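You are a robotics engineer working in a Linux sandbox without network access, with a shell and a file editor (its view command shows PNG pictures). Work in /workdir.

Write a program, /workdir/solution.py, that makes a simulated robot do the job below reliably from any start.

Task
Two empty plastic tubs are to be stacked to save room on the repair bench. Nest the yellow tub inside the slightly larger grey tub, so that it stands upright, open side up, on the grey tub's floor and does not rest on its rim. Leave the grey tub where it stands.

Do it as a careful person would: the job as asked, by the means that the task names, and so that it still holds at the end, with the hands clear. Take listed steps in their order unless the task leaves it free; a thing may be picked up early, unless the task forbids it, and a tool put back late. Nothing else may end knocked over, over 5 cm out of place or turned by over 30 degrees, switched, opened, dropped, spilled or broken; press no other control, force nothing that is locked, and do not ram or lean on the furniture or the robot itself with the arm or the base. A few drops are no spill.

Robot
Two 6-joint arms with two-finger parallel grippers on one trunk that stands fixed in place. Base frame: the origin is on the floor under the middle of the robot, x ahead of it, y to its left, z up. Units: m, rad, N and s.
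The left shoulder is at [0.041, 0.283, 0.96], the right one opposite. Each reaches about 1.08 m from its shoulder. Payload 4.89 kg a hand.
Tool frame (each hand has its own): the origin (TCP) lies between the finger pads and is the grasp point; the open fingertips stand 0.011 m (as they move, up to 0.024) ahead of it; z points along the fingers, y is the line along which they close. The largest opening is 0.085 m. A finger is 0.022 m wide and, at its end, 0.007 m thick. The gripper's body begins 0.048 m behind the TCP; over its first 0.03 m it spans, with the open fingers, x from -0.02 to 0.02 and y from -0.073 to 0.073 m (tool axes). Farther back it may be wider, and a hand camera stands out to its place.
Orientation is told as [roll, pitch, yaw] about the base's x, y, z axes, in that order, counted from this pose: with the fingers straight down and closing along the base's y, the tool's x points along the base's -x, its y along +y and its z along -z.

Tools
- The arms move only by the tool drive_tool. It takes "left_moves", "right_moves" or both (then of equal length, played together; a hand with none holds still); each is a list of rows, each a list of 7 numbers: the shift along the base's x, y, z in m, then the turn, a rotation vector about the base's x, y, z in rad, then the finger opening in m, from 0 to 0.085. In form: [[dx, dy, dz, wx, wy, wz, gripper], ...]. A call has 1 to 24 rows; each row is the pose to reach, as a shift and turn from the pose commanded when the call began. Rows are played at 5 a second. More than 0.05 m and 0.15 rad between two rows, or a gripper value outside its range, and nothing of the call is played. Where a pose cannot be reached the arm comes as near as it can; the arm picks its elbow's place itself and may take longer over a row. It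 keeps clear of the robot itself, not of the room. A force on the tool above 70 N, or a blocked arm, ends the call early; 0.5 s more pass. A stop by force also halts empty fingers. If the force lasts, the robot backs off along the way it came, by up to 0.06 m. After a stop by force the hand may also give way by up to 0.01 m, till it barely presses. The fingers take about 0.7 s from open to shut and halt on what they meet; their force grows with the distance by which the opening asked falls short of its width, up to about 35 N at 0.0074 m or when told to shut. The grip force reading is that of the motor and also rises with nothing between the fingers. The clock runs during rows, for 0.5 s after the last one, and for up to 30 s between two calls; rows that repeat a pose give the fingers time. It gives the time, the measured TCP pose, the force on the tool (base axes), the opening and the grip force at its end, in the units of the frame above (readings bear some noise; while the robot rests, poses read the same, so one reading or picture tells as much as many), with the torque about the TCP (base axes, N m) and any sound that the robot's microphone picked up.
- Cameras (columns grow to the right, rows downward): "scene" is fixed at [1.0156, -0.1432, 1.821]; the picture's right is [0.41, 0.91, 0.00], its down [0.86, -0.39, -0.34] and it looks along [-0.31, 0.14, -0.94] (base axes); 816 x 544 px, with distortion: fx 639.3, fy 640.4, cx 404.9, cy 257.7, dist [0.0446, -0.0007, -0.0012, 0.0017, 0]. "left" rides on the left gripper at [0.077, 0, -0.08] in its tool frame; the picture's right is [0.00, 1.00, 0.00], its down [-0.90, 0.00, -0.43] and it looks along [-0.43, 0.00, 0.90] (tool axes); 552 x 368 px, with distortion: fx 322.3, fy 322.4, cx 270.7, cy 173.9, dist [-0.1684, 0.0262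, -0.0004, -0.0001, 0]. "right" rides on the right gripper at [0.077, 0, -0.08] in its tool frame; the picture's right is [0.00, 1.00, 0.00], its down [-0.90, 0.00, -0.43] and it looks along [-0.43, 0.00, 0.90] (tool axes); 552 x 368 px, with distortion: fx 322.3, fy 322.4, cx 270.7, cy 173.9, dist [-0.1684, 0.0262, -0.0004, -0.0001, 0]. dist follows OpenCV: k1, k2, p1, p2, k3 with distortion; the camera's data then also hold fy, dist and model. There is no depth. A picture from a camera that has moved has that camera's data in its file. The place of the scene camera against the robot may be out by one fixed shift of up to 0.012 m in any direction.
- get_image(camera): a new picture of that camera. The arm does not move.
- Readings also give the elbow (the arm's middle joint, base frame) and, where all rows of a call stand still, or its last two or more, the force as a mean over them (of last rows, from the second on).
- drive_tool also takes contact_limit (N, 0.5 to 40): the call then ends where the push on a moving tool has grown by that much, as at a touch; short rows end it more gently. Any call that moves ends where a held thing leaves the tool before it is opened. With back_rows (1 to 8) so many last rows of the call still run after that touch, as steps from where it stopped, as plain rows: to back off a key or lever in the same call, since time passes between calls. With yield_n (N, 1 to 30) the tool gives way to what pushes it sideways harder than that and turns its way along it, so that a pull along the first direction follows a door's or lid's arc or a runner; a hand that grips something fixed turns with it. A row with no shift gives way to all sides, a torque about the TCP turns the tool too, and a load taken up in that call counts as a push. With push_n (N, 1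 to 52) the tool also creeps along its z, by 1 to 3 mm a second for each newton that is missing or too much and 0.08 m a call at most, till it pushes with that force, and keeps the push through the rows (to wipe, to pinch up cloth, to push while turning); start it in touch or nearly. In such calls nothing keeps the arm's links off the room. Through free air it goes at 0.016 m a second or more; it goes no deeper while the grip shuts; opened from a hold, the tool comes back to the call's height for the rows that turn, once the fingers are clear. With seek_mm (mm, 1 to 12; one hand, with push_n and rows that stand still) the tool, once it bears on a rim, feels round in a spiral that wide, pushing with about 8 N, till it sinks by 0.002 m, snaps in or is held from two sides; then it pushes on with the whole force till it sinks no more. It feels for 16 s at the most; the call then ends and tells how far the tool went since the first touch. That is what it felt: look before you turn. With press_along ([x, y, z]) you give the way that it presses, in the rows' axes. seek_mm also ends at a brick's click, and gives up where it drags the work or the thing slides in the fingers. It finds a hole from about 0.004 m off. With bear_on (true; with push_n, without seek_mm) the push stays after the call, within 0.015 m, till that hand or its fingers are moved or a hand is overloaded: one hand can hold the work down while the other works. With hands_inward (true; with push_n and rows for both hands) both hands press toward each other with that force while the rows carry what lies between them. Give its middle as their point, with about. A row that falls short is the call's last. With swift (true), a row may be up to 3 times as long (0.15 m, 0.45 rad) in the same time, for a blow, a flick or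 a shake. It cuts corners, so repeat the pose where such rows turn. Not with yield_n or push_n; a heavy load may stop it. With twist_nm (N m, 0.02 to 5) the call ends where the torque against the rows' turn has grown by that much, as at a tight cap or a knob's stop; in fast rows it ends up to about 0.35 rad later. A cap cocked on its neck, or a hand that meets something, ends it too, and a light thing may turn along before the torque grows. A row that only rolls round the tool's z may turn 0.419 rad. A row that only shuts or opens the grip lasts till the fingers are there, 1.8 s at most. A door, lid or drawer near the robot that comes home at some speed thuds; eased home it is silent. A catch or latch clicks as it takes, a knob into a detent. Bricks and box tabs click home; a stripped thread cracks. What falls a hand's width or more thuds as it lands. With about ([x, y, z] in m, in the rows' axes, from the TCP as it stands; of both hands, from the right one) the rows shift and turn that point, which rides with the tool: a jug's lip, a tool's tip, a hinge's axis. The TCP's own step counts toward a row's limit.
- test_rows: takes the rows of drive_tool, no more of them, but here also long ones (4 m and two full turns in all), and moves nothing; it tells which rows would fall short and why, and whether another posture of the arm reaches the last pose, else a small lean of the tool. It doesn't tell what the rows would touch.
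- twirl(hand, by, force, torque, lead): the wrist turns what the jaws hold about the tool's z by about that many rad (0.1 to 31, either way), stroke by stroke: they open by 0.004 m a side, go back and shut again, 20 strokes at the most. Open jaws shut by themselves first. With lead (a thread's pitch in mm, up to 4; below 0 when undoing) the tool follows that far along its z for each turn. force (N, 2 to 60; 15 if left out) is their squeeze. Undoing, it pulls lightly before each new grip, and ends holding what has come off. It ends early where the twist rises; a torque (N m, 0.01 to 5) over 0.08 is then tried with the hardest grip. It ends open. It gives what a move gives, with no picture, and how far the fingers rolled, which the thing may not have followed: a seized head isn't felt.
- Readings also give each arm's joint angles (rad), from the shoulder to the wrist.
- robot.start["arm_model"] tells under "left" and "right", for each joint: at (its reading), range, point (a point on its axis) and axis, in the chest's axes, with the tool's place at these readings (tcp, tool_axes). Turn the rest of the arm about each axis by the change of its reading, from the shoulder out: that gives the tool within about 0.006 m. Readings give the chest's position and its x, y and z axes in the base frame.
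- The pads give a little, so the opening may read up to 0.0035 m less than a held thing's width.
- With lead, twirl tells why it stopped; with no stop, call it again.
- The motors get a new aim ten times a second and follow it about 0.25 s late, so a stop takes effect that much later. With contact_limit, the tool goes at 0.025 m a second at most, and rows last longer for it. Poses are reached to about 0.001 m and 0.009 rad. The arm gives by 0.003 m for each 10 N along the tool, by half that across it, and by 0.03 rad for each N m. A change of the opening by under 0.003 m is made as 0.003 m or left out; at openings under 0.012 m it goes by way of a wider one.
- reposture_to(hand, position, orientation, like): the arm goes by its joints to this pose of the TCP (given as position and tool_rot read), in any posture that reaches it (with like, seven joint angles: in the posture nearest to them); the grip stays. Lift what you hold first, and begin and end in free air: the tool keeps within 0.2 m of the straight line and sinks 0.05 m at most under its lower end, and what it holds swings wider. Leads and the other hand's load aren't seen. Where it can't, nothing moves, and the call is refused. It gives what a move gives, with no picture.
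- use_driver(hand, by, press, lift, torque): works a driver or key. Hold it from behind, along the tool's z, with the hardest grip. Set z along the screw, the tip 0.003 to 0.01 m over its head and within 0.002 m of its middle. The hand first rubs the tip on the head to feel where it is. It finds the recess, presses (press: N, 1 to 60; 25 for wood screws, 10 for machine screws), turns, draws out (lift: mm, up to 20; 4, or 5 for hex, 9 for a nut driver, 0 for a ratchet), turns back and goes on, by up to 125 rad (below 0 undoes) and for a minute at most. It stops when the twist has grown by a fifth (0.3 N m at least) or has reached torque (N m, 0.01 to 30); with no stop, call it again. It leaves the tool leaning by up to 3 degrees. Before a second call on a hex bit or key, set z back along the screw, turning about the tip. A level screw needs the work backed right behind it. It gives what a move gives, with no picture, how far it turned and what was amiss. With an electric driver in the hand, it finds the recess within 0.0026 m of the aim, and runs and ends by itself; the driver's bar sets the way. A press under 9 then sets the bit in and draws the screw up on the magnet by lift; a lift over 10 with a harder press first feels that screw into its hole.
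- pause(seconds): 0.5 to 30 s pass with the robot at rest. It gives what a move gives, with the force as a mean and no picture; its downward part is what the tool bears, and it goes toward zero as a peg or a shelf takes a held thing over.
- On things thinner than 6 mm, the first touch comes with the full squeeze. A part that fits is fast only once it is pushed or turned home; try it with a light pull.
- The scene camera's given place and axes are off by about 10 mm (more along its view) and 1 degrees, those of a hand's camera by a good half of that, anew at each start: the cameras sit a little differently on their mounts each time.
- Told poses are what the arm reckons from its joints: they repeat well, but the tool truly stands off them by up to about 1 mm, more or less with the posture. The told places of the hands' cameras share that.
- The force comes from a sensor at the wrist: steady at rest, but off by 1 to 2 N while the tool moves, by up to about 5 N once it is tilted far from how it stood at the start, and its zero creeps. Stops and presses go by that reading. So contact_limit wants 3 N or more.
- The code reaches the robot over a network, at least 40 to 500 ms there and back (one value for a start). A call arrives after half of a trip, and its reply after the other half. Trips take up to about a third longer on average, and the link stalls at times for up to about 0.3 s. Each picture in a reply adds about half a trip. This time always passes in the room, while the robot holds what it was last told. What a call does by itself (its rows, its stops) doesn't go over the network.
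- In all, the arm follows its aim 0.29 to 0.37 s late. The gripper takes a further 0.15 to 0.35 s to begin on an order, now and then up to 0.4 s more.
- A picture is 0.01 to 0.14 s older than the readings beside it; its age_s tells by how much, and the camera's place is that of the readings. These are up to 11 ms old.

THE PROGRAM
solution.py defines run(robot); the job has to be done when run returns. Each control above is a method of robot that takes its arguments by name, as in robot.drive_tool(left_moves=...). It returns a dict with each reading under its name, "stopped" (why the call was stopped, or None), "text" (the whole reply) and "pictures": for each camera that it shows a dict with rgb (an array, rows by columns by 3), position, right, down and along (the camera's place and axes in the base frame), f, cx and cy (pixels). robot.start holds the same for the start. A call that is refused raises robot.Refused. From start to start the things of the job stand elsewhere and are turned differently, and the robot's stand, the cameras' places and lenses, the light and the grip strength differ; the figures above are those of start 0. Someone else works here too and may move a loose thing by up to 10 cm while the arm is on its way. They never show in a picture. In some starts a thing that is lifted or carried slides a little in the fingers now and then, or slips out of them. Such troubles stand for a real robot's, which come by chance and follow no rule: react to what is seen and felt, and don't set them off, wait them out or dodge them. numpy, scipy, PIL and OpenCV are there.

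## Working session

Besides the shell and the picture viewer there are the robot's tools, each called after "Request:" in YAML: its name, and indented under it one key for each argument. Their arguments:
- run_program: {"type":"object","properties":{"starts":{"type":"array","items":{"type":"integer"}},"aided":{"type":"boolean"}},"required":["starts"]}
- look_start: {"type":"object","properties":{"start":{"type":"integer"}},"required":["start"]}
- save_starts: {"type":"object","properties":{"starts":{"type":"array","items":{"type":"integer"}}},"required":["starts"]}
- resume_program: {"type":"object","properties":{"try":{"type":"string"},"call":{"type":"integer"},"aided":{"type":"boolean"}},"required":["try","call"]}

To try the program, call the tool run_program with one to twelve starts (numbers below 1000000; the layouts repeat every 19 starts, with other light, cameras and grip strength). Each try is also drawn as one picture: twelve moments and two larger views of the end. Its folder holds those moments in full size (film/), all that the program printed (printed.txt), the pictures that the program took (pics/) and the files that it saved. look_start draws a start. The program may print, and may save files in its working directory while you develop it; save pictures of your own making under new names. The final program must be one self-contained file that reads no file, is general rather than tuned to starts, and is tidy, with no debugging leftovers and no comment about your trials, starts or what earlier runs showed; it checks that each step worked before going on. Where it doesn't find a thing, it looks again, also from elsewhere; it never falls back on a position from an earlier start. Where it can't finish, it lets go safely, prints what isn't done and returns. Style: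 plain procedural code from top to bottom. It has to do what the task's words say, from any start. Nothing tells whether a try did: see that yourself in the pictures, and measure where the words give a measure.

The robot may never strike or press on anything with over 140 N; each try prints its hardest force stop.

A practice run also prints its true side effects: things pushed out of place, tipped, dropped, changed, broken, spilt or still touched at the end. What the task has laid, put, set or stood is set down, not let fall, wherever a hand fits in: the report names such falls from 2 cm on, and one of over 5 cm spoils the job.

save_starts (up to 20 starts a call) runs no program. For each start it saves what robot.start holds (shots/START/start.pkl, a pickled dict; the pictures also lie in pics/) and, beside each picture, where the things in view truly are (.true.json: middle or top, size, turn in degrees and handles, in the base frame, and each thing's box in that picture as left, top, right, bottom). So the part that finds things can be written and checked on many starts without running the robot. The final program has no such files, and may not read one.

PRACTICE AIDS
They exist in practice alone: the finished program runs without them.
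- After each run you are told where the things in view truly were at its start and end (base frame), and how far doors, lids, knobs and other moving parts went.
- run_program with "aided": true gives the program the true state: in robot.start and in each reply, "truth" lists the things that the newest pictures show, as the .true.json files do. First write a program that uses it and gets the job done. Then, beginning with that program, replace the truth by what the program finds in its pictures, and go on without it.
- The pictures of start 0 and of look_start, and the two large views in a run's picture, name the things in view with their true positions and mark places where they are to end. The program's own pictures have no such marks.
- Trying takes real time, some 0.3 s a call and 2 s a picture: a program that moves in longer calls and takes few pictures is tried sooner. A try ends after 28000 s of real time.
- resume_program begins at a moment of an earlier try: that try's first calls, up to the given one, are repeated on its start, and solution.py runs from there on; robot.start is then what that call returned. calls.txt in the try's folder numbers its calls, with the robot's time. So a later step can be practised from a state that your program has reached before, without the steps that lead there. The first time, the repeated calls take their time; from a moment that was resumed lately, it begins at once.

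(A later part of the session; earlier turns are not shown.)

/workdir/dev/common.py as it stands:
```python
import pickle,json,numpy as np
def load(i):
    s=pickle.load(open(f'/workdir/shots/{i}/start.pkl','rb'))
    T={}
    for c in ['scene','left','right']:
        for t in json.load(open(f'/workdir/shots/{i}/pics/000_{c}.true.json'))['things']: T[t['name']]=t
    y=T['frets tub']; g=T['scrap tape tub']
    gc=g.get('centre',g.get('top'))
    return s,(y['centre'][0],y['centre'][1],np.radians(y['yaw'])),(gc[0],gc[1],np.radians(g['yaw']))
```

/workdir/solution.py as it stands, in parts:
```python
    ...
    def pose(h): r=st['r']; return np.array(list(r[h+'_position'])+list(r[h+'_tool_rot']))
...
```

Request:
run_program:
  starts: [8]
  aided: true

```text
start 8: the program ran to its end; ended at 43 s after 43 calls; force stops 0; side effects: none; picture: runs/002_start8/film.png
truly, at the start (base frame, m): frets tub middle [0.784, 0.101, 0.925], turned 39.0 degrees; scrap tape tub top [0.87, -0.225, 0.883], turned 180.0 degrees
truly, at the end (base frame, m): frets tub middle [0.87, -0.224, 0.929], turned 0.0 degrees; scrap tape tub top [0.87, -0.225, 0.883], turned 180.0 degrees
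ht_position': [0.7613, -0.2253, 1.0801], 'right_tool_rot': [0.0, 0.0, 1.573], 'right_force': [-0.1, -0.2, 0.4], 'right_moment': [0.01, -0.02, -0.02], 'right_opening': 0.0249, 'right_grasp_force': 0.2, 'right_joint angles': [0.086, 0.553, 0.0, 1.016, 1.569, 1.571, -1.487], 'right_elbow': [0.2818, -0.394, 1.3211], "right joints allow a turn about the tool's z of": [4.538, -1.571]}
GO right [ 0.6  -0.25  1.27  0.    0.    0.  ] pics [] stopped None
    {'t': 42.8, 'right_position': [0.6008, -0.25, 1.2698], 'right_tool_rot': [-0.002, -0.004, -0.009], 'right_force': [0.5, 0.1, 0.4], 'right_moment': [-0.02, 0.08, -0.04], 'right_opening': 0.0852, 'right_grasp_force': 0.0, 'right_joint angles': [0.066, 0.194, 0.0, 1.026, 1.223, 1.573, 0.075], 'right_elbow': [0.1409, -0.408, 1.3769], "right joints allow a turn about the tool's z of": [2.967, -3.142]}
LOOK end {'name': 'frets tub', 'centre': [0.87, -0.224, 0.929], 'size': [0.22, 0.18, 0.09], 'yaw': 0.0, 'tilt': 0, 'foot_top_z': [0.884, 0.974]} {'name': 'scrap tape tub', 'top': [0.87, -0.225, 0.883], 'size': [0.288, 0.208], 'yaw': 180.0}
{'stopped': None, 'text': 'left hand would fall short: row 1 (row 1: joint 3 at its end (1 is at the shoulder); short by 0.498 m and 0.0 rad; no clear posture reaches the last pose from here)', 'left hand would fall short': 'row 1 (row 1: joint 3 at its end (1 is at the shoulder); short by 0.498 m and 0.0 rad; no clear posture reaches the last pose from here)', 'truth': [{'name': 'frets tub', 'centre': [0.87, -0.224, 0.929], 'size': [0.22, 0.18, 0.09], 'yaw': 0.0, 'tilt': 0, 'foot_top_z': [0.884, 0.974]}, {'name': 'scrap tape tub', 'top': [0.87, -0.225, 0.883], 'size': [0.288, 0.208], 'yaw': 180.0}], 'pictures': {}}
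{'stopped': None, 'text': 'left hand would fall short: row 1 (row 1: joint 3 at its end (1 is at the shoulder); short by 0.007 m and 0.0 rad; no clear posture reaches the last pose from here; it does with the tool turned by [-0.087, -0.244, 0.0] rad about the base axes)', 'left hand would fall short': 'row 1 (row 1: joint 3 at its end (1 is at the shoulder); short by 0.007 m and 0.0 rad; no clear posture reaches the last pose from here; it does with the tool turned by [-0.087, -0.244, 0.0] rad about the base axes)', 'truth': [{'name': 'frets tub', 'centre': [0.87, -0.224, 0.929], 'size': [0.22, 0.18, 0.09], 'yaw': 0.0, 'tilt': 0, 'foot_top_z': [0.884, 0.974]}, {'name': 'scrap tape tub', 'top': [0.87, -0.225, 0.883], 'size': [0.288, 0.208], 'yaw': 180.0}], 'pictures': {}}
```

```bash
cd /workdir; ls runs/002_start8 runs/002_start8/*/ | head -80; cut -c1-520 runs/002_start8/printed.txt | grep -v -e '^chest' -e '^left_' -e 'elbow: ' | head -130
```

```text
runs/002_start8:
calls.txt
film
film.png
log.pkl
pics
printed.txt
solution.py

runs/002_start8/film/:
00_0s.png
01_4s.png
02_11s.png
03_17s.png
04_18s.png
05_21s.png
06_29s.png
07_30s.png
08_36s.png
09_36s.png
10_43s.png
11_43s.png

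runs/002_start8/pics/:
000_left.json
000_left.png
000_right.json
000_right.png
000_scene.json
000_scene.png
003_scene.json
003_scene.png
004_left.json
004_left.png
005_right.json
005_right.png
009_scene.json
009_scene.png
010_left.json
010_left.png
011_right.json
011_right.png
016_scene.json
016_scene.png
017_left.json
017_left.png
018_right.json
018_right.png
021_scene.json
021_scene.png
022_left.json
022_left.png
023_right.json
023_right.png
025_scene.json
025_scene.png
026_left.json
026_left.png
027_right.json
027_right.png
032_scene.json
032_scene.png
033_left.json
033_left.png
034_right.json
034_right.png
037_scene.json
037_scene.png
038_left.json
038_left.png
039_right.json
039_right.png
044_scene.json
044_scene.png
045_left.json
045_left.png
046_right.json
046_right.png
[{'name': 'frets tub', 'centre': [0.784, 0.101, 0.925], 'size': [0.22, 0.18, 0.09], 'yaw': 39.0, 'tilt': 0, 'foot_top_z': [0.88, 0.97]}, {'name': 'scrap tape tub', 'top': [0.87, -0.225, 0.883], 'size': [0.288, 0.208], 'yaw': 180.0}]
GO left [0.6  0.15 1.27 0.   0.   0.  ] pics [] stopped None
    {'t': 1.9, 'left_position': [0.5995, 0.1501, 1.2702], 'left_tool_rot': [0.002, 0.0, 0.0], 'left_force': [-0.3, 0.1, -0.3], 'left_moment': [0.0, -0.04, 0.01], 'left_opening': 0.0852, 'left_grasp_force': 0.0, 'left_joint angles': [0.241, 0.297, 0.0, 0.894, 1.19, 1.573, 0.239], 'left_elbow': [0.179, 0.3839, 1.3658], "left joints allow a turn about the tool's z of": [3.142, -2.793]}
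t: 1.9
right_position: [0.5097, -0.2331, 1.1802]
right_tool_rot: [0.0, 0.0, -0.002]
right_force: [0.0, -0.3, -0.1]
right_moment: [0.04, 0.01, 0.0]
right_opening: 0.0852
right_grasp_force: 0.2
right_joint angles: [0.115, -0.052, 0.0, 1.525, 1.475, 1.571, 0.115]
left joints allow a turn about the tool's z of: [3.142, -2.793]
GO right [ 0.6  -0.22  1.27  0.    0.    0.  ] pics [] stopped None
    {'t': 3.7, 'right_position': [0.6003, -0.2199, 1.2698], 'right_tool_rot': [0.0, 0.0, 0.0], 'right_force': [0.0, 0.7, -0.2], 'right_moment': [-0.11, 0.0, -0.02], 'right_opening': 0.0852, 'right_grasp_force': 0.0, 'right_joint angles': [0.12, 0.222, 0.0, 0.991, 1.211, 1.571, 0.12], 'right_elbow': [0.1521, -0.402, 1.375], "right joints allow a turn about the tool's z of": [2.793, -3.142]}
LOOK high {'name': 'frets tub', 'centre': [0.784, 0.101, 0.925], 'size': [0.22, 0.18, 0.09], 'yaw': 39.0, 'tilt': 0, 'foot_top_z': [0.88, 0.97]} {'name': 'scrap tape tub', 'top': [0.87, -0.225, 0.883], 'size': [0.288, 0.208], 'yaw': 180.0}
GO left [ 0.62  0.32  1.27  0.    0.   -0.9 ] pics [] stopped None
    {'t': 6.3, 'left_position': [0.6202, 0.32, 1.2703], 'left_tool_rot': [-0.004, -0.003, -0.897], 'left_force': [-0.1, -0.7, -0.1], 'left_moment': [0.08, -0.02, 0.0], 'left_opening': 0.0852, 'left_grasp_force': 0.1, 'left_joint angles': [-0.063, 0.204, 0.0, 1.012, 1.215, 1.566, -0.96], 'left_elbow': [0.1462, 0.4181, 1.376], "left joints allow a turn about the tool's z of": [2.094, -4.014]}
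GO right [0.7   0.033 1.04  0.    0.    2.251] pics [] stopped None
    {'t': 10.9, 'right_position': [0.6996, 0.0329, 1.0397], 'right_tool_rot': [0.0, 0.003, 2.257], 'right_force': [-0.3, -0.4, 0.0], 'right_moment': [0.05, -0.04, -0.01], 'right_opening': 0.0405, 'right_grasp_force': 0.1, 'right_joint angles': [0.445, 0.719, 0.0, 0.848, 1.567, 1.574, -1.81], 'right_elbow': [0.3101, -0.293, 1.2802], "right joints allow a turn about the tool's z of": [4.712, -1.222]}
LOOK hover {'name': 'frets tub', 'centre': [0.784, 0.101, 0.925], 'size': [0.22, 0.18, 0.09], 'yaw': 39.0, 'tilt': 0, 'foot_top_z': [0.88, 0.97]} {'name': 'scrap tape tub', 'centre': [0.87, -0.225, 0.92], 'size': [0.3, 0.22, 0.08], 'yaw': 180.0, 'tilt': 0, 'foot_top_z': [0.88, 0.96]}
GO right [0.7   0.033 0.958 0.    0.    2.251] pics [] stopped None
    {'t': 15.1, 'right_position': [0.6999, 0.0326, 0.9585], 'right_tool_rot': [0.005, -0.002, 2.246], 'right_force': [0.3, 0.1, 0.4], 'right_moment': [-0.04, 0.03, -0.02], 'right_opening': 0.0405, 'right_grasp_force': 0.1, 'right_joint angles': [0.443, 0.744, 0.0, 1.011, 1.749, 1.571, -1.803], 'right_elbow': [0.3171, -0.29, 1.2731], "right joints allow a turn about the tool's z of": [4.712, -1.222]}
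GO right [ 7.000e-01  3.300e-02  9.580e-01  5.000e-03 -2.000e-03  2.246e+00] pics [] stopped None
    {'t': 16.7, 'right_position': [0.6999, 0.0326, 0.9585], 'right_tool_rot': [0.005, -0.002, 2.244], 'right_force': [0.3, -0.2, 0.5], 'right_mean force': [0.33, 0.1, 0.35], 'right_moment': [0.04, 0.03, -0.06], 'right_opening': 0.0027, 'right_grasp_force': 34.7, 'right_joint angles': [0.443, 0.744, 0.0, 1.011, 1.749, 1.571, -1.801], 'right_elbow': [0.3171, -0.29, 1.2731], "right joints allow a turn about the tool's z of": [4.712, -1.222]}
t: 16.7
right_position: [0.6999, 0.0326, 0.9585]
right_tool_rot: [0.005, -0.002, 2.244]
right_force: [0.3, -0.2, 0.5]
right_mean force: [0.33, 0.1, 0.35]
right_moment: [0.04, 0.03, -0.06]
right_opening: 0.0027
right_grasp_force: 34.7
right_joint angles: [0.443, 0.744, 0.0, 1.011, 1.749, 1.571, -1.801]
right joints allow a turn about the tool's z of: [4.712, -1.222]
t: 17.8
right_position: [0.6999, 0.0326, 0.9585]
right_tool_rot: [0.005, -0.002, 2.244]
right_force: [0.3, 0.1, 0.2]
right_mean force: [0.33, 0.09, 0.3]
right_moment: [-0.02, 0.0, -0.08]
right_opening: 0.0027
right_grasp_force: 34.5
right_joint angles: [0.443, 0.744, 0.0, 1.011, 1.749, 1.571, -1.801]
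LOOK gripped {'name': 'frets tub', 'centre': [0.784, 0.101, 0.925], 'size': [0.22, 0.18, 0.09], 'yaw': 39.0, 'tilt': 0, 'foot_top_z': [0.88, 0.97]} {'name': 'scrap tape tub', 'centre': [0.87, -0.225, 0.92], 'size': [0.3, 0.22, 0.08], 'yaw': 180.0, 'tilt': 0, 'foot_top_z': [0.88, 0.96]}
GO right [0.7   0.033 0.98  0.    0.    2.251] pics [] stopped None
    {'t': 19.7, 'right_position': [0.699, 0.0324, 0.9796], 'right_tool_rot': [-0.005, 0.0, 2.253], 'right_force': [0.3, 0.3, -2.7], 'right_moment': [-0.23, 0.29, -0.02], 'right_opening': 0.0027, 'right_grasp_force': 34.9, 'right_joint angles': [0.443, 0.728, 0.0, 0.988, 1.719, 1.571, -1.81], 'right_elbow': [0.3124, -0.2921, 1.278], "right joints allow a turn about the tool's z of": [4.887, -1.222]}
t: 20.8
right_position: [0.6991, 0.0324, 0.9797]
right_tool_rot: [-0.005, 0.0, 2.253]
right_force: [0.6, 0.5, -2.7]
right_mean force: [0.49, 0.45, -2.82]
right_moment: [-0.27, 0.33, -0.03]
right_opening: 0.0027
right_grasp_force: 35.2
right_joint angles: [0.443, 0.726, 0.0, 0.991, 1.723, 1.571, -1.81]
LOOK lift1 {'name': 'frets tub', 'centre': [0.783, 0.101, 0.946], 'size': [0.22, 0.18, 0.09], 'yaw': 39.0, 'tilt': 0, 'foot_top_z': [0.9, 0.991]} {'name': 'scrap tape tub', 'centre': [0.87, -0.225, 0.92], 'size': [0.3, 0.22, 0.08], 'yaw': 180.0, 'tilt': 0, 'foot_top_z': [0.88, 0.96]}
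GO right [0.7   0.033 1.08  0.    0.    2.251] pics [] stopped None
    {'t': 23.1, 'right_position': [0.7, 0.0327, 1.08], 'right_tool_rot': [0.004, 0.002, 2.255], 'right_force': [0.0, -0.3, -2.8], 'right_moment': [-0.16, 0.23, -0.02], 'right_opening': 0.0027, 'right_grasp_force': 34.4, 'right_joint angles': [0.445, 0.73, 0.0, 0.724, 1.452, 1.573, -1.81], 'right_elbow': [0.3129, -0.2918, 1.2768], "right joints allow a turn about the tool's z of": [4.712, -1.222]}
LOOK lift2 {'name': 'frets tub', 'centre': [0.783, 0.102, 1.045], 'size': [0.22, 0.18, 0.09], 'yaw': 39.0, 'tilt': 1, 'foot_top_z': [0.998, 1.092]} {'name': 'scrap tape tub', 'centre': [0.87, -0.225, 0.92], 'size': [0.3, 0.22, 0.08], 'yaw': 180.0, 'tilt': 0, 'foot_top_z': [0.88, 0.96]}
GO right [ 0.762 -0.225  1.08   0.     0.     1.571] pics [] stopped None
    {'t': 26.9, 'right_position': [0.7619, -0.225, 1.08], 'right_tool_rot': [-0.003, 0.0, 1.573], 'right_force': [-0.3, 0.1, -2.7], 'right_moment': [-0.03, 0.27, -0.02], 'right_opening': 0.0027, 'right_grasp_force': 34.9, 'right_joint angles': [0.086, 0.552, 0.0, 1.019, 1.574, 1.571, -1.485], 'right_elbow': [0.2811, -0.394, 1.3219], "right joints allow a turn about the tool's z of": [4.538, -1.571]}
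GO left [ 0.72  0.1   1.3   0.    0.   -1.2 ] pics [] stopped None
    {'t': 29.2, 'left_position': [0.6986, 0.146, 1.2929], 'left_tool_rot': [0.007, 0.002, -1.145], 'left_force': [-0.1, 0.4, 0.4], 'left_moment': [-0.04, 0.0, -0.01], 'left_opening': 0.0852, 'left_grasp_force': 0.0, 'left_joint angles': [0.213, 0.77, 0.0, 0.045, 0.819, 1.576, -0.93], 'left_elbow': [0.3481, 0.351, 1.265], 'left hand out of reach, approached as far as the arm can': 'row 8 (row 8: joint 3 at its end (1 is at the shoulder); short by 0.024 m and 0.035 rad)', "left joints allow a turn about the tool's z 
t: 30.4
right_position: [0.7618, -0.2246, 1.0799]
right_tool_rot: [-0.003, 0.0, 1.573]
right_force: [-0.3, 0.1, -3.1]
right_mean force: [-0.25, 0.01, -2.79]
right_moment: [-0.01, 0.27, -0.03]
right_opening: 0.0027
right_grasp_force: 34.6
right_joint angles: [0.087, 0.553, 0.0, 1.018, 1.574, 1.571, -1.485]
LOOK over {'name': 'frets tub', 'centre': [0.87, -0.224, 1.046], 'size': [0.22, 0.18, 0.09], 'yaw': 0.0, 'tilt': 0, 'foot_top_z': [1.0, 1.092]} {'name': 'scrap tape tub', 'centre': [0.87, -0.225, 0.92], 'size': [0.3, 0.22, 0.08], 'yaw': 180.0, 'tilt': 0, 'foot_top_z': [0.88, 0.96]}
GO right [ 0.762 -0.225  0.95   0.     0.     1.571] pics [] stopped stopped in row 24 (right hand): the force on the tool changed by as much as was asked; the commanded pose now lies on the row's line, as far along as the tool got
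    {'t': 36.1, 'right_position': [0.7611, -0.2251, 0.9696], 'right_tool_rot': [-0.009, -0.002, 1.573], 'right_force': [0.3, 0.7, -1.3], 'right_moment': [-0.03, 0.22, -0.02], 'right_opening': 0.0027, 'right_grasp_force': 34.7, 'right_joint angles': [0.086, 0.586, 0.0, 1.251, 1.847, 1.569, -1.487], 'right_elbow': [0.2939, -0.393, 1.314], "right joints allow a turn about the tool's z of": [4.538, -1.571]}
t: 36.1
right_position: [0.7611, -0.2251, 0.9696]
right_tool_rot: [-0.009, -0.002, 1.573]
right_force: [0.3, 0.7, -1.3]
right_moment: [-0.03, 0.22, -0.02]
right_opening: 0.0027
right_grasp_force: 34.7
right_joint angles: [0.086, 0.586, 0.0, 1.251, 1.847, 1.569, -1.487]
right joints allow a turn about the tool's z of: [4.538, -1.571]
stopped in row 24 (right hand): the force on the tool changed by as much as was asked; the commanded pose now lies on the row's line, as far along as the tool got
LOOK down {'name': 'frets tub', 'centre': [0.87, -0.224, 0.929], 'size': [0.22, 0.18, 0.09], 'yaw': 0.0, 'tilt': 0, 'foot_top_z': [0.884, 0.974]} {'name': 'scrap tape tub', 'centre': [0.87, -0.225, 0.92], 'size': [0.3, 0.22, 0.08], 'yaw': 180.0, 'tilt': 0, 'foot_top_z': [0.88, 0.96]}
GO right [ 0.761 -0.225  0.97  -0.009 -0.002  1.573] pics [] stopped None
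    {'t': 37.8, 'right_position': [0.7612, -0.2251, 0.9697], 'right_tool_rot': [0.0, 0.0, 1.573], 'right_force': [0.6, 0.5, -0.2], 'right_mean force': [0.19, 0.51, -0.5], 'right_moment': [-0.07, 0.07, -0.01], 'right_opening': 0.0249, 'right_grasp_force': 0.3, 'right_joint angles': [0.086, 0.592, 0.0, 1.241, 1.831, 1.571, -1.487], 'right_elbow': [0.2951, -0.393, 1.3129], "right joints allow a turn about the tool's z of": [4.538, -1.571]}
t: 37.8
right_position: [0.7612, -0.2251, 0.9697]
right_tool_rot: [0.0, 0.0, 1.573]
right_force: [0.6, 0.5, -0.2]
right_mean force: [0.19, 0.51, -0.5]
right_moment: [-0.07, 0.07, -0.01]
right_opening: 0.0249
right_grasp_force: 0.3
right_joint angles: [0.086, 0.592, 0.0, 1.241, 1.831, 1.571, -1.487]
right joints allow a turn about the tool's z of: [4.538, -1.571]
GO right [ 0.762 -0.225  1.08   0.     0.     1.571] pics [] stopped None
    {'t': 39.3, 'right_position': [0.7613, -0.2253, 1.0801], 'right_tool_rot': [0.0, 0.0, 1.573], 'right_force': [-0.1, -0.2, 0.4], 'right_moment': [0.01, -0.02, -0.02], 'right_opening': 0.0249, 'right_grasp_force': 0.2, 'right_joint angles': [0.086, 0.553, 0.0, 1.016, 1.569, 1.571, -1.487], 'right_elbow': [0.2818, -0.394, 1.3211], "right joints allow a turn about the tool's z of": [4.538, -1.571]}
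GO right [ 0.6  -0.25  1.27  0.    0.    0.  ] pics [] stopped None
    {'t': 42.8, 'right_position': [0.6008, -0.25, 1.2698], 'right_tool_rot': [-0.002, -0.004, -0.009], 'right_force': [0.5, 0.1, 0.4], 'right_moment': [-0.02, 0.08, -0.04], 'right_opening': 0.0852, 'right_grasp_force': 0.0, 'right_joint angles': [0.066, 0.194, 0.0, 1.026, 1.223, 1.573, 0.075], 'right_elbow': [0.1409, -0.408, 1.3769], "right joints allow a turn about the tool's z of": [2.967, -3.142]}
LOOK end {'name': 'frets tub', 'centre': [0.87, -0.224, 0.929], 'size': [0.22, 0.18, 0.09], 'yaw': 0.0, 'tilt': 0, 'foot_top_z': [0.884, 0.974]} {'name': 'scrap tape tub', 'top': [0.87, -0.225, 0.883], 'size': [0.288, 0.208], 'yaw': 180.0}
{'stopped': None, 'text': 'left hand would fall short: row 1 (row 1: joint 3 at its end (1 is at the shoulder); short by 0.498 m and 0.0 rad; no clear posture reaches the last pose from here)', 'left hand would fall short': 'row 1 (row 1: joint 3 at its end (1 is at the shoulder); short by 0.498 m and 0.0 rad; no clear posture reaches the last pose from here)', 'truth': [{'name': 'frets tub', 'centre': [0.87, -0.224, 0.929], 'size': [0.22, 0.18, 0.09], 'yaw': 0.0, 'tilt': 0, 'foot_top_z': [0.884, 0.974]}, {'name': 
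{'stopped': None, 'text': 'left hand would fall short: row 1 (row 1: joint 3 at its end (1 is at the shoulder); short by 0.007 m and 0.0 rad; no clear posture reaches the last pose from here; it does with the tool turned by [-0.087, -0.244, 0.0] rad about the base axes)', 'left hand would fall short': 'row 1 (row 1: joint 3 at its end (1 is at the shoulder); short by 0.007 m and 0.0 rad; no clear posture reaches the last pose from here; it does with the tool turned by [-0.087, -0.244, 0.0] rad about the base axes)'
```

View /workdir/runs/002_start8/film.png

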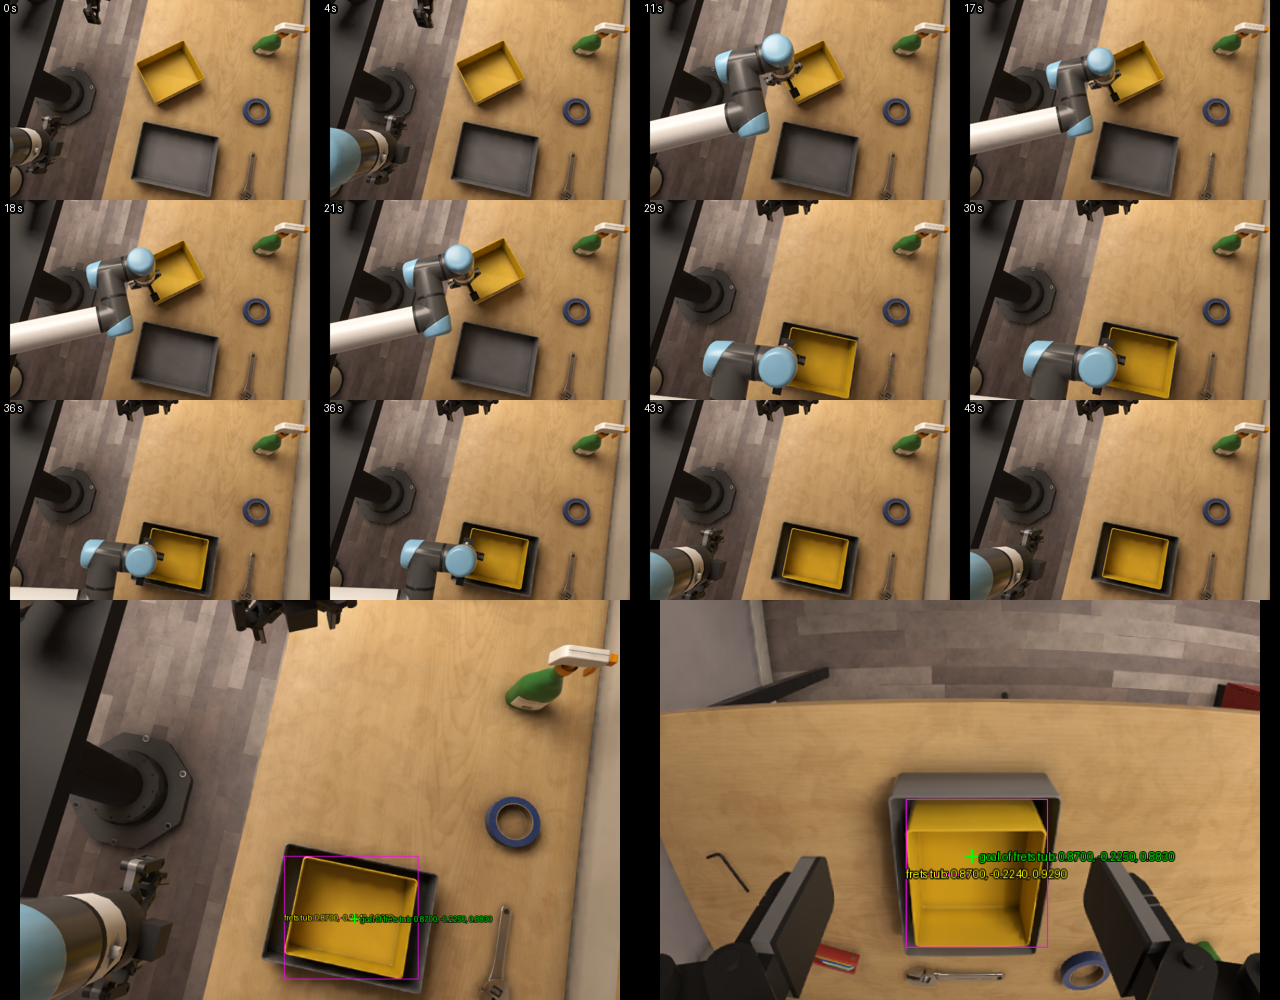

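```bash
cd /workdir/runs/002_start8/pics; python3 -c "
import cv2,numpy as np
L=[4,10,17,26,33,38];R=[5,11,18,27,34,39]
a=[np.hstack([cv2.imread('%03d_left.png'%l),cv2.imread('%03d_right.png'%r)]) for l,r in zip(L,R)]
cv2.imwrite('/tmp/h.png',np.vstack([np.hstack(a[0:2]),np.hstack(a[2:4]),np.hstack(a[4:6])])[::1,::1])
cv2.imwrite('/tmp/h.png',cv2.resize(cv2.imread('/tmp/h.png'),None,fx=.8,fy=.8,interpolation=cv2.INTER_AREA))
"; cat ../calls.txt | cut -c1-150 | head -20
```

```text
1 1.9 s drive_tool
2 3.7 s drive_tool
3 3.8 s get_image
4 3.9 s get_image
5 4.0 s get_image
6 6.3 s drive_tool
7 10.9 s drive_tool
8 10.9 s get_image
9 11.0 s get_image
10 11.1 s get_image
11 15.1 s drive_tool
12 16.7 s drive_tool
13 17.8 s pause
14 17.9 s get_image
15 18.0 s get_image
16 18.1 s get_image
17 19.7 s drive_tool
18 20.8 s pause
19 20.9 s get_image
20 21.0 s get_image
```

View /tmp/h.png

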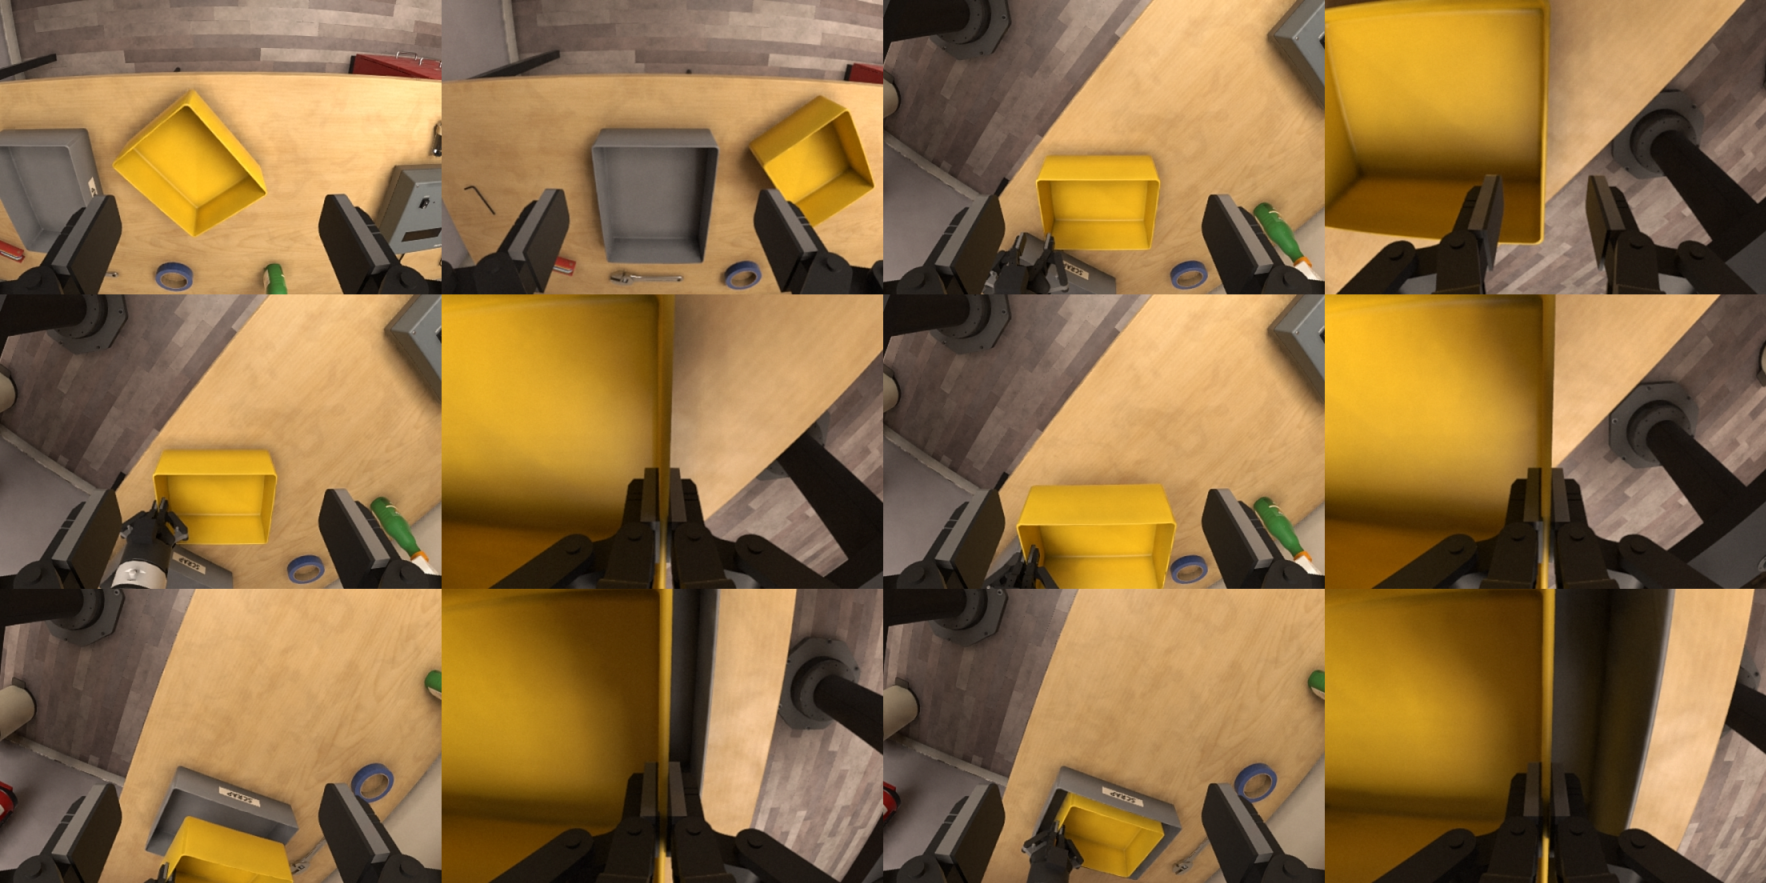

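```bash
cd /workdir/dev && cat > col.py <<'E'
from common import *
import cv2
def proj(c,P):
    R=np.array([c['right'],c['down'],c['along']]); q=(P-c['position'])@R.T
    K=np.array([[c['f'],0,c['cx']],[0,c['fy'],c['cy']],[0,0,1]])
    return cv2.projectPoints(q.reshape(-1,1,3),np.zeros(3),np.zeros(3),K,np.array(c['dist']))[0].reshape(-1,2)
tiles=[]
for i in range(19):
    s,y,g=load(i); t=[]
    for cam in ['scene','left','right']:
        c=s['pictures'][cam]; m=cv2.GaussianBlur(c['rgb'].astype(np.float32),(0,0),1)
        R,G,B=m[...,0],m[...,1],m[...,2]
        S=R+G+B+15
        a=(G-B)/S; b=(R-G)/S
        H=np.histogram2d(b.ravel(),a.ravel(),bins=(60,120),range=((-0.05,0.25),(-0.1,0.5)))[0]
        t.append(cv2.applyColorMap(np.clip(np.log1p(H)*28,0,255).astype(np.uint8),cv2.COLORMAP_TURBO))
    t=cv2.resize(np.vstack(t),None,fx=2,fy=2,interpolation=0)
    for k in range(7): cv2.line(t,(k*40,0),(k*40,360),(255,255,255),1)
    for k in range(3):
        for v in (20,60,100): cv2.line(t,(0,k*120+v),(240,k*120+v),(128,128,128),1)
    tiles.append(t)
tiles+= [tiles[0]*0]*2
cv2.imwrite('/tmp/c.png',np.vstack([np.hstack(tiles[k*7:k*7+7]) for k in range(3)]))
E
python3 col.py
```

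```text
(no output)
```

View /tmp/c.png

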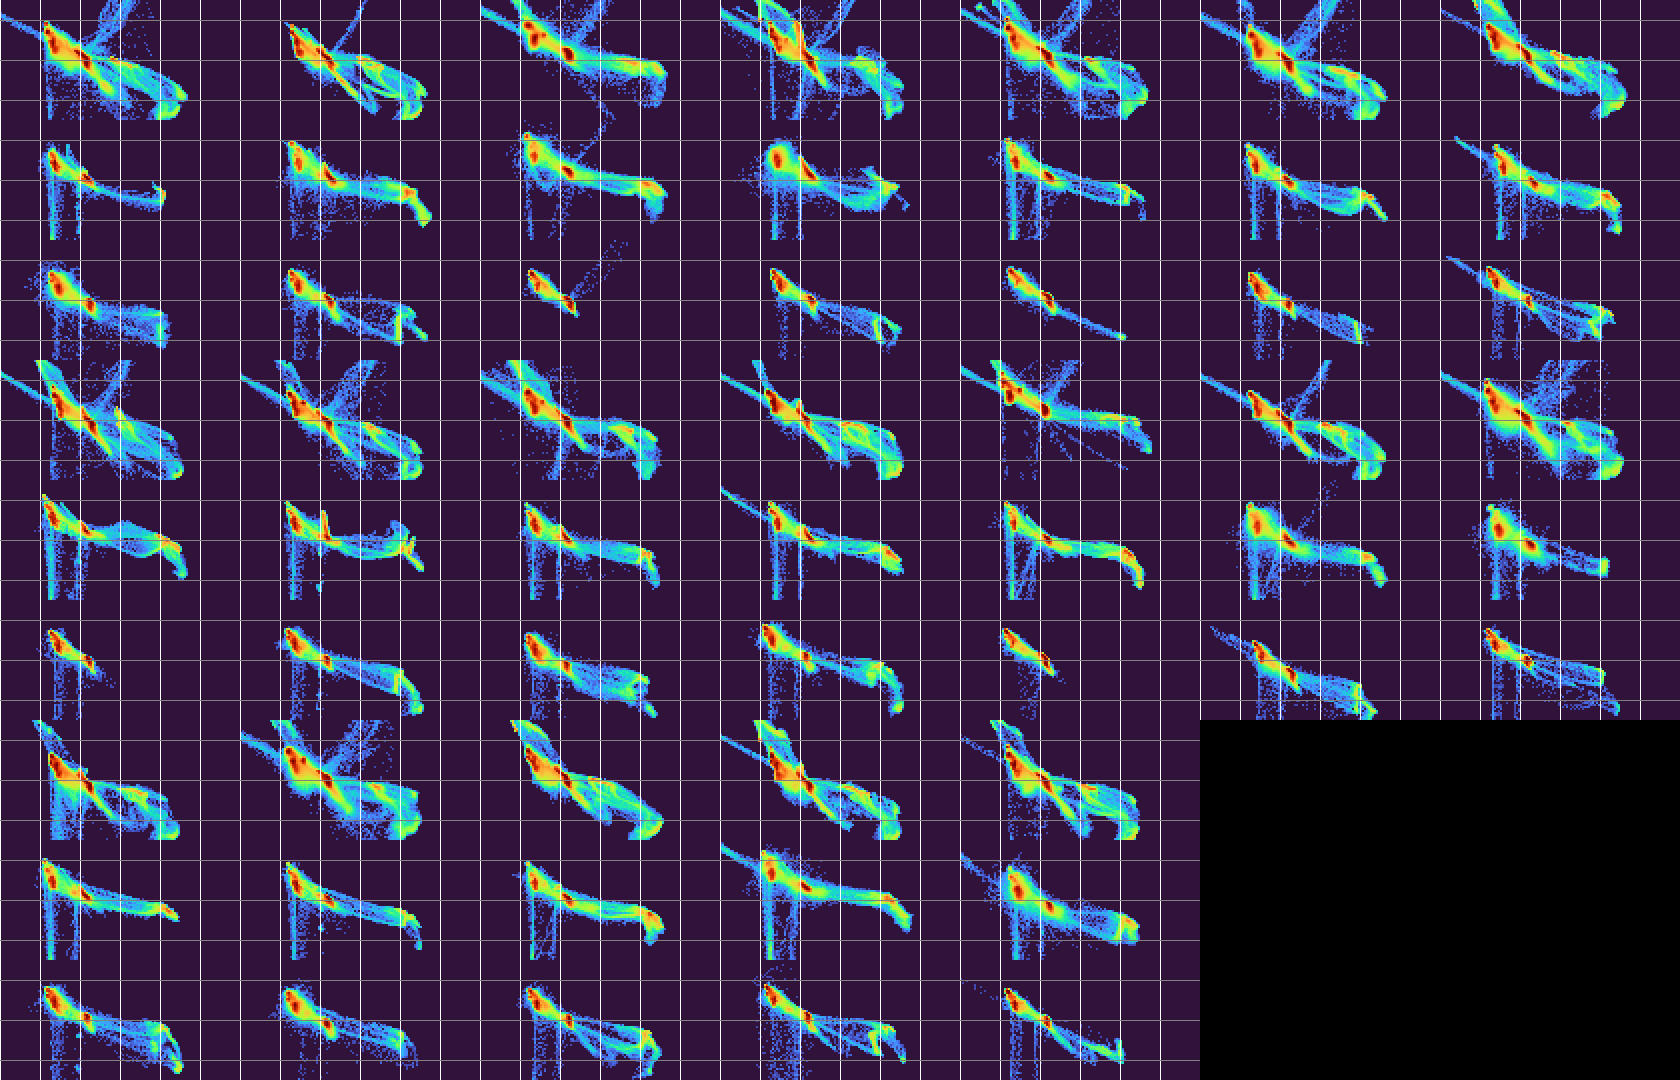

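```bash
cd /workdir/dev && cat > vis.py <<'E'
import cv2
import numpy as np
from scipy.optimize import least_squares
from scipy.spatial import ConvexHull
from scipy.spatial.transform import Rotation

BENCH = 0.88
SIZE = {"yellow": np.array([0.22, 0.18, 0.09]), "grey": np.array([0.30, 0.22, 0.08])}
CELL = 0.005
GRID = np.stack(np.meshgrid(np.arange(0.4, 1.3, CELL), np.arange(-0.8, 0.9, CELL), indexing="ij"), -1)
MOUNT = {"scene": [0.008] * 3 + [0.012] * 3, "left": [0.004] * 3 + [0.007] * 3, "right": [0.004] * 3 + [0.007] * 3}

def matrix(pose):
    frame = np.eye(4)
    frame[:3, :3] = Rotation.from_euler("xyz", pose[3:]).as_matrix()
    frame[:3, 3] = pose[:3]
    return frame

def placed(frame, points):
    return points @ frame[:3, :3].T + frame[:3, 3]

def standing(tub, x, y, yaw):
    return np.array([x, y, BENCH + SIZE[tub][2] / 2, 0, 0, yaw])

def corners(tub):
    half = SIZE[tub] / 2
    cuts = ([0.005, 0, 0], [0, 0.005, 0])
    return np.array([(half - cut) * [i, j, k] for cut in cuts for i in (-1, 1) for j in (-1, 1) for k in (-1, 1)])
CORNERS={t:corners(t) for t in SIZE}

def make_view(camera, picture):
    red, green, blue = cv2.split(cv2.GaussianBlur(picture["rgb"].astype(np.float32), (0, 0), 0.8))
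    total = red + green + blue + 15
    warmth, redness = (green - blue) / total, (red - green) / total
    speck = np.ones((3, 3), np.uint8)
    yellow = cv2.morphologyEx(np.uint8((warmth - 0.7 * redness > 0.105) & (redness > 0.03)), cv2.MORPH_OPEN, speck)
    grey = cv2.morphologyEx(np.uint8(warmth < 0.078), cv2.MORPH_OPEN, speck)
    wood = cv2.morphologyEx(np.uint8((yellow == 0) & (grey == 0) & (redness > 0.03)), cv2.MORPH_OPEN, speck)
    view = {
        "camera": camera, "eye": np.array(picture["position"]),
        "axes": np.array([picture["right"], picture["down"], picture["along"]]),
        "lens": np.array([[picture["f"], 0, picture["cx"]], [0, picture.get("fy", picture["f"]), picture["cy"]], [0, 0, 1]]),
        "dist": np.array(picture.get("dist", np.zeros(5)), float),
        "yellow": yellow, "grey": grey, "wood": wood, "light": total, "edge": {},"redness":redness
    }
    for tub, mask, beside in (("yellow", yellow, 1 - yellow), ("grey", grey, wood)):
        lines = cv2.findContours(mask, cv2.RETR_LIST, cv2.CHAIN_APPROX_NONE)[0]
        pixels = np.vstack([line[::3, 0] for line in lines if len(line) > 60] + [np.zeros((0, 2), int)])
        pixels = pixels[cv2.dilate(beside, speck)[pixels[:, 1], pixels[:, 0]] > 0]
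        view["edge"][tub] = rays(view, pixels)
    return view

def rays(view, pixels):
    if not len(pixels):
        return np.zeros((0, 2))
    return cv2.undistortPointsIter(np.float64(pixels).reshape(-1, 1, 2), view["lens"], view["dist"], None, None,
                                   (cv2.TERM_CRITERIA_COUNT, 30, 0)).reshape(-1, 2)

def sample(view, name, points):
    local = (points.reshape(-1, 3) - view["eye"]) @ view["axes"].T
    pixels = cv2.projectPoints(local, np.zeros(3), np.zeros(3), view["lens"], view["dist"])[0].reshape(-1, 2)
    rows, columns = view[name].shape
    seen = (local[:, 2] > 0.02) & np.all((pixels >= 0) & (pixels < [columns - 1, rows - 1]), axis=1)
    values = np.full(len(local), np.nan)
    values[seen] = view[name][tuple(np.rint(pixels[seen, ::-1]).astype(int).T)]
    return values.reshape(points.shape[:-1])

def top_map(views, name, height):
    points = np.dstack([GRID, np.full(GRID.shape[:2], height)])
    return np.float32(np.any([sample(view, name, points) > 0 for view in views], axis=0))

def seeds(views, tub, count, near=None):
    height = BENCH + SIZE[tub][2]
    wood = top_map(views, "wood", height)
    body = top_map(views, tub, height) * (1 - wood) - wood
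    around = wood if tub == "grey" else -body
    steps = np.arange(-48, 49) * CELL
    offsets = np.stack(np.meshgrid(steps, steps, indexing="ij"), -1)
    yaws = np.arange(24) * np.pi / 24
    scores = []
    for yaw in yaws:
        beyond = (np.abs(offsets @ matrix([0, 0, 0, 0, 0, yaw])[:2, :2]) - SIZE[tub][:2] / 2).max(-1)
        inside, ring = np.float32(beyond < 0), np.float32((beyond > 0.01) & (beyond < 0.04))
        scores.append(cv2.filter2D(body, -1, inside / inside.sum(), borderType=cv2.BORDER_CONSTANT)
                      + cv2.filter2D(around, -1, ring / ring.sum(), borderType=cv2.BORDER_CONSTANT))
    best, turn = np.max(scores, axis=0), np.argmax(scores, axis=0)
    found = []
    for _ in range(count):
        cell = np.unravel_index(best.argmax(), best.shape)
        found.append((standing(tub, *GRID[cell], yaws[turn[cell]]),best[cell]))
        best[np.linalg.norm(GRID - GRID[cell], axis=-1) < 0.15] = -np.inf
    return found

def outside(view, tub, pose, spots, error=np.zeros(6)):
    axes = view["axes"] @ Rotation.from_rotvec(error[3:]).as_matrix()
    local = (placed(matrix(pose), CORNERS[tub]) - view["eye"] - error[:3]) @ axes.T
    sides = ConvexHull(local[:, :2] / np.maximum(local[:, 2:], 0.02)).equations
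    return (spots @ sides[:, :2].T + sides[:, 2]).max(axis=1) * np.linalg.norm(local.mean(axis=0))

def fit(views, poses, slack, widths=(0.015, 0.005, 0.002)):
    tubs = list(poses)
    start = np.concatenate([poses[tub] for tub in tubs] + [np.zeros(6 * len(views))])
    scale = np.concatenate([slack[tub] for tub in tubs] + [MOUNT[view["camera"]] for view in views])
    free = scale > 0
    def unpack(steps):
        values = start.copy()
        values[free] += steps * scale[free]
        values = values.reshape(-1, 6)
        return dict(zip(tubs, values)), values[len(tubs):]
    def misses(steps, spots):
        now, errors = unpack(steps)
        return [outside(view, tub, now[tub], spots[i][tub], error) for i,(view, error) in enumerate(zip(views, errors)) for tub in tubs]
    def residuals(steps, spots, width):
        m = np.concatenate(misses(steps, spots)) / width
        return np.concatenate([0.7 * m / np.sqrt(1 + m * m), steps])
    steps = np.zeros(free.sum())
    for width in widths:
        now, errors = unpack(steps)
        spots = [{tub: view["edge"][tub][np.abs(outside(view, tub, now[tub], view["edge"][tub], error)) < 4 * width] for tub in tubs} for view, error in zip(views, errors)]
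        steps = least_squares(residuals, steps, args=(spots, width), max_nfev=15, ftol=1e-3).x
    now, errors = unpack(steps)
    support = {tub: [int((np.abs(outside(view, tub, now[tub], view["edge"][tub], error)) < 0.003).sum()) for view, error in zip(views, errors)] for tub in tubs}
    return now, errors, support

def draw(view, rgb, poses, error):
    im = rgb[..., ::-1].copy()
    for tub, col in (("yellow", (255, 0, 0)), ("grey", (0, 0, 255))):
        s = view["edge"][tub]
        if not len(s): continue
        px = cv2.projectPoints(np.c_[s, np.ones(len(s))], np.zeros(3), np.zeros(3), view["lens"], view["dist"])[0].reshape(-1, 2)
        d = outside(view, tub, poses[tub], s, error) if poses.get(tub) is not None else np.ones(len(s))
        for p, e in zip(px, d):
            cv2.circle(im, tuple(np.rint(p).astype(int)), 1, (0, 255, 0) if abs(e) < 0.003 else col, -1)
    return im
E
cat > t1.py <<'E'
from common import *
from vis import *
import time
UP=[0.1,0.1,0,0,0,1]
ims=[]
for i in range(19):
    s,y,g=load(i); t=time.time()
    views=[make_view(c,s['pictures'][c]) for c in ['scene','left','right']]
    sy=seeds(views,'yellow',1); sg=seeds(views,'grey',3)
    t1=time.time()-t
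    sg.sort(key=lambda a:np.hypot(*(a[0][:2]-g[:2])))
    P,E,S=fit(views,{'yellow':sy[0][0],'grey':sg[0][0]},{'yellow':UP,'grey':UP})
    def err(p,t): return np.round([(p[0]-t[0])*1000,(p[1]-t[1])*1000,np.degrees((p[5]-t[2]+np.pi/2)%np.pi-np.pi/2)],1)
    print(i,'Y',err(sy[0][0],y),'%.2f'%sy[0][1],err(P['yellow'],y),'G',err(sg[0][0],g),[round(float(a[1]),2) for a in sg],err(P['grey'],g),S,'%.1f %.1f'%(t1,time.time()-t))
    d=[draw(v,s['pictures'][v['camera']]['rgb'],P,e) for v,e in zip(views,E)]
    ims.append(np.hstack([d[0],cv2.resize(np.vstack(d[1:]),(408,544),interpolation=cv2.INTER_AREA)]))
for k,ids in enumerate([[0,2,6,13],[3,7,10,17]]):
    cv2.imwrite(f'/tmp/f{k}.png',cv2.resize(np.vstack([np.hstack([ims[j] for j in ids[:2]]),np.hstack([ims[j] for j in ids[2:]])]),None,fx=.8,fy=.8,interpolation=cv2.INTER_AREA))
E
OMP_NUM_THREADS=1 python3 t1.py
```

```text
0 Y [  0. -21.  -2.] 1.93 [-0.6  8.7  0.4] G [-13. -15.   0.] [1.71, 0.96, 0.98] [ 1.3  3.  -0. ] {'yellow': [161, 53, 41], 'grey': [221, 23, 120]} 0.5 0.7
1 Y [-6. -7.  0.] 1.67 [7.2 0.1 0.2] G [-15.  -4.   0.] [1.74, 1.19, 1.05] [ 8.5 -2.7 -0.1] {'yellow': [196, 124, 57], 'grey': [290, 0, 103]} 0.4 0.6
2 Y [-7.  1. -2.] 1.69 [13.2  2.9 -0.1] G [-10.   8.   0.] [1.93, 1.05, 1.11] [10.8 -3.2 -0.2] {'yellow': [134, 196, 0], 'grey': [202, 11, 176]} 0.4 0.6
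3 Y [-7.   0.   1.5] 1.97 [-1.6  0.8  0.2] G [-5. -1.  0.] [1.99, 0.94, 0.98] [ 0.1 -2.4 -0.2] {'yellow': [143, 66, 28], 'grey': [119, 32, 147]} 0.4 0.6
4 Y [-17. -13.   2.] 1.93 [ 8.6 -0.3 -0.1] G [-13.   5.   0.] [1.59, 1.15, 1.51] [ 4.6 -4.  -0.5] {'yellow': [111, 90, 16], 'grey': [150, 35, 164]} 0.4 0.6
5 Y [ -9. -11.  -2.] 1.93 [-4.1  4.1  0.9] G [-10.  -8.   0.] [1.72, 0.89, 0.87] [0.4 2.4 0.9] {'yellow': [153, 55, 24], 'grey': [195, 52, 83]} 0.4 0.6
6 Y [-8.  -1.   3.5] 1.81 [ 4.8  2.1 -0.2] G [-7.  5.  0.] [1.74, 1.27, 0.87] [ 1.   0.9 -0.2] {'yellow': [231, 193, 40], 'grey': [201, 25, 181]} 0.4 0.6
7 Y [3.  9.  0.5] 1.58 [4.6 7.6 0.1] G [-10.  29.   0.] [1.8, 1.02, 1.64] [ 4.7  3.9 -0. ] {'yellow': [108, 178, 0], 'grey': [156, 42, 127]} 0.5 0.7
8 Y [-9.  -1.  -1.5] 1.61 [ 3.1  8.3 -0.6] G [-15.   5.   0.] [1.87, 1.09, 1.12] [ 2.6  0.3 -0.5] {'yellow': [111, 89, 64], 'grey': [246, 37, 129]} 0.4 0.6
9 Y [11. 25.  7.] 1.53 [-0.4  6.3  0.4] G [ 5. 39.  0.] [1.85, 1.05, 1.06] [0.7 3.1 0.3] {'yellow': [171, 109, 70], 'grey': [148, 46, 120]} 0.5 0.7
10 Y [-8. -3. -2.] 1.74 [-3.1 -2.2  0.5] G [-5. -5.  0.] [1.73, 1.25, 0.91] [ -4.5 -10.4   0. ] {'yellow': [119, 186, 42], 'grey': [135, 37, 106]} 0.5 0.7
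11 Y [-5.  2.  8.] 1.80 [2.6 4.8 0. ] G [-5.  7.  0.] [1.94, 1.05, 1.06] [ 5.2 -2.1  0.3] {'yellow': [115, 248, 0], 'grey': [175, 3, 195]} 0.5 0.6
12 Y [-10.   -3.   -1.5] 1.53 [ 2.2 -0.5 -0.1] G [-18.  -5.   0.] [1.87, 0.99, 1.03] [ 0.7 -1.8 -0.2] {'yellow': [206, 55, 44], 'grey': [297, 45, 131]} 0.5 0.8
13 Y [  3.  -19.    2.5] 1.85 [ 3.1  1.5 -0.2] G [-5. -2.  0.] [1.66, 0.96, 1.22] [ 2.2 -3.1 -0.1] {'yellow': [168, 63, 27], 'grey': [162, 19, 128]} 0.4 0.6
14 Y [5. 7. 5.] 1.36 [ 4.2 -6.4  0.6] G [5. 2. 0.] [1.8, 1.12, 1.2] [ 5.2 -5.9  0.3] {'yellow': [168, 147, 47], 'grey': [223, 10, 75]} 0.5 0.7
15 Y [-8. -7. -3.] 1.81 [ 0.8 -1.6  1.2] G [-10.   3.   0.] [1.77, 0.9, 0.87] [ 2.6 -1.4  0.6] {'yellow': [139, 67, 27], 'grey': [261, 38, 100]} 0.5 0.7
16 Y [-1.  -3.  -2.5] 1.77 [ 1.8  2.4 -0.6] G [-5. -7.  0.] [2.0, 1.01, 1.04] [ 3.8 -8.  -0.4] {'yellow': [201, 161, 67], 'grey': [186, 44, 149]} 0.4 0.6
17 Y [-22.   10.  -89.5] 1.36 [-24.6   0.9 -90. ] G [-2. 10.  0.] [1.65, 1.25, 0.91] [0.7 6.2 0.2] {'yellow': [65, 33, 70], 'grey': [108, 2, 169]} 0.5 0.7
18 Y [-2. -1.  4.] 1.93 [0.8 4.  1.2] G [-6.  0.  0.] [1.61, 1.21, 1.03] [-1.6 -5.6  0.1] {'yellow': [151, 93, 34], 'grey': [176, 35, 145]} 0.5 0.6
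```

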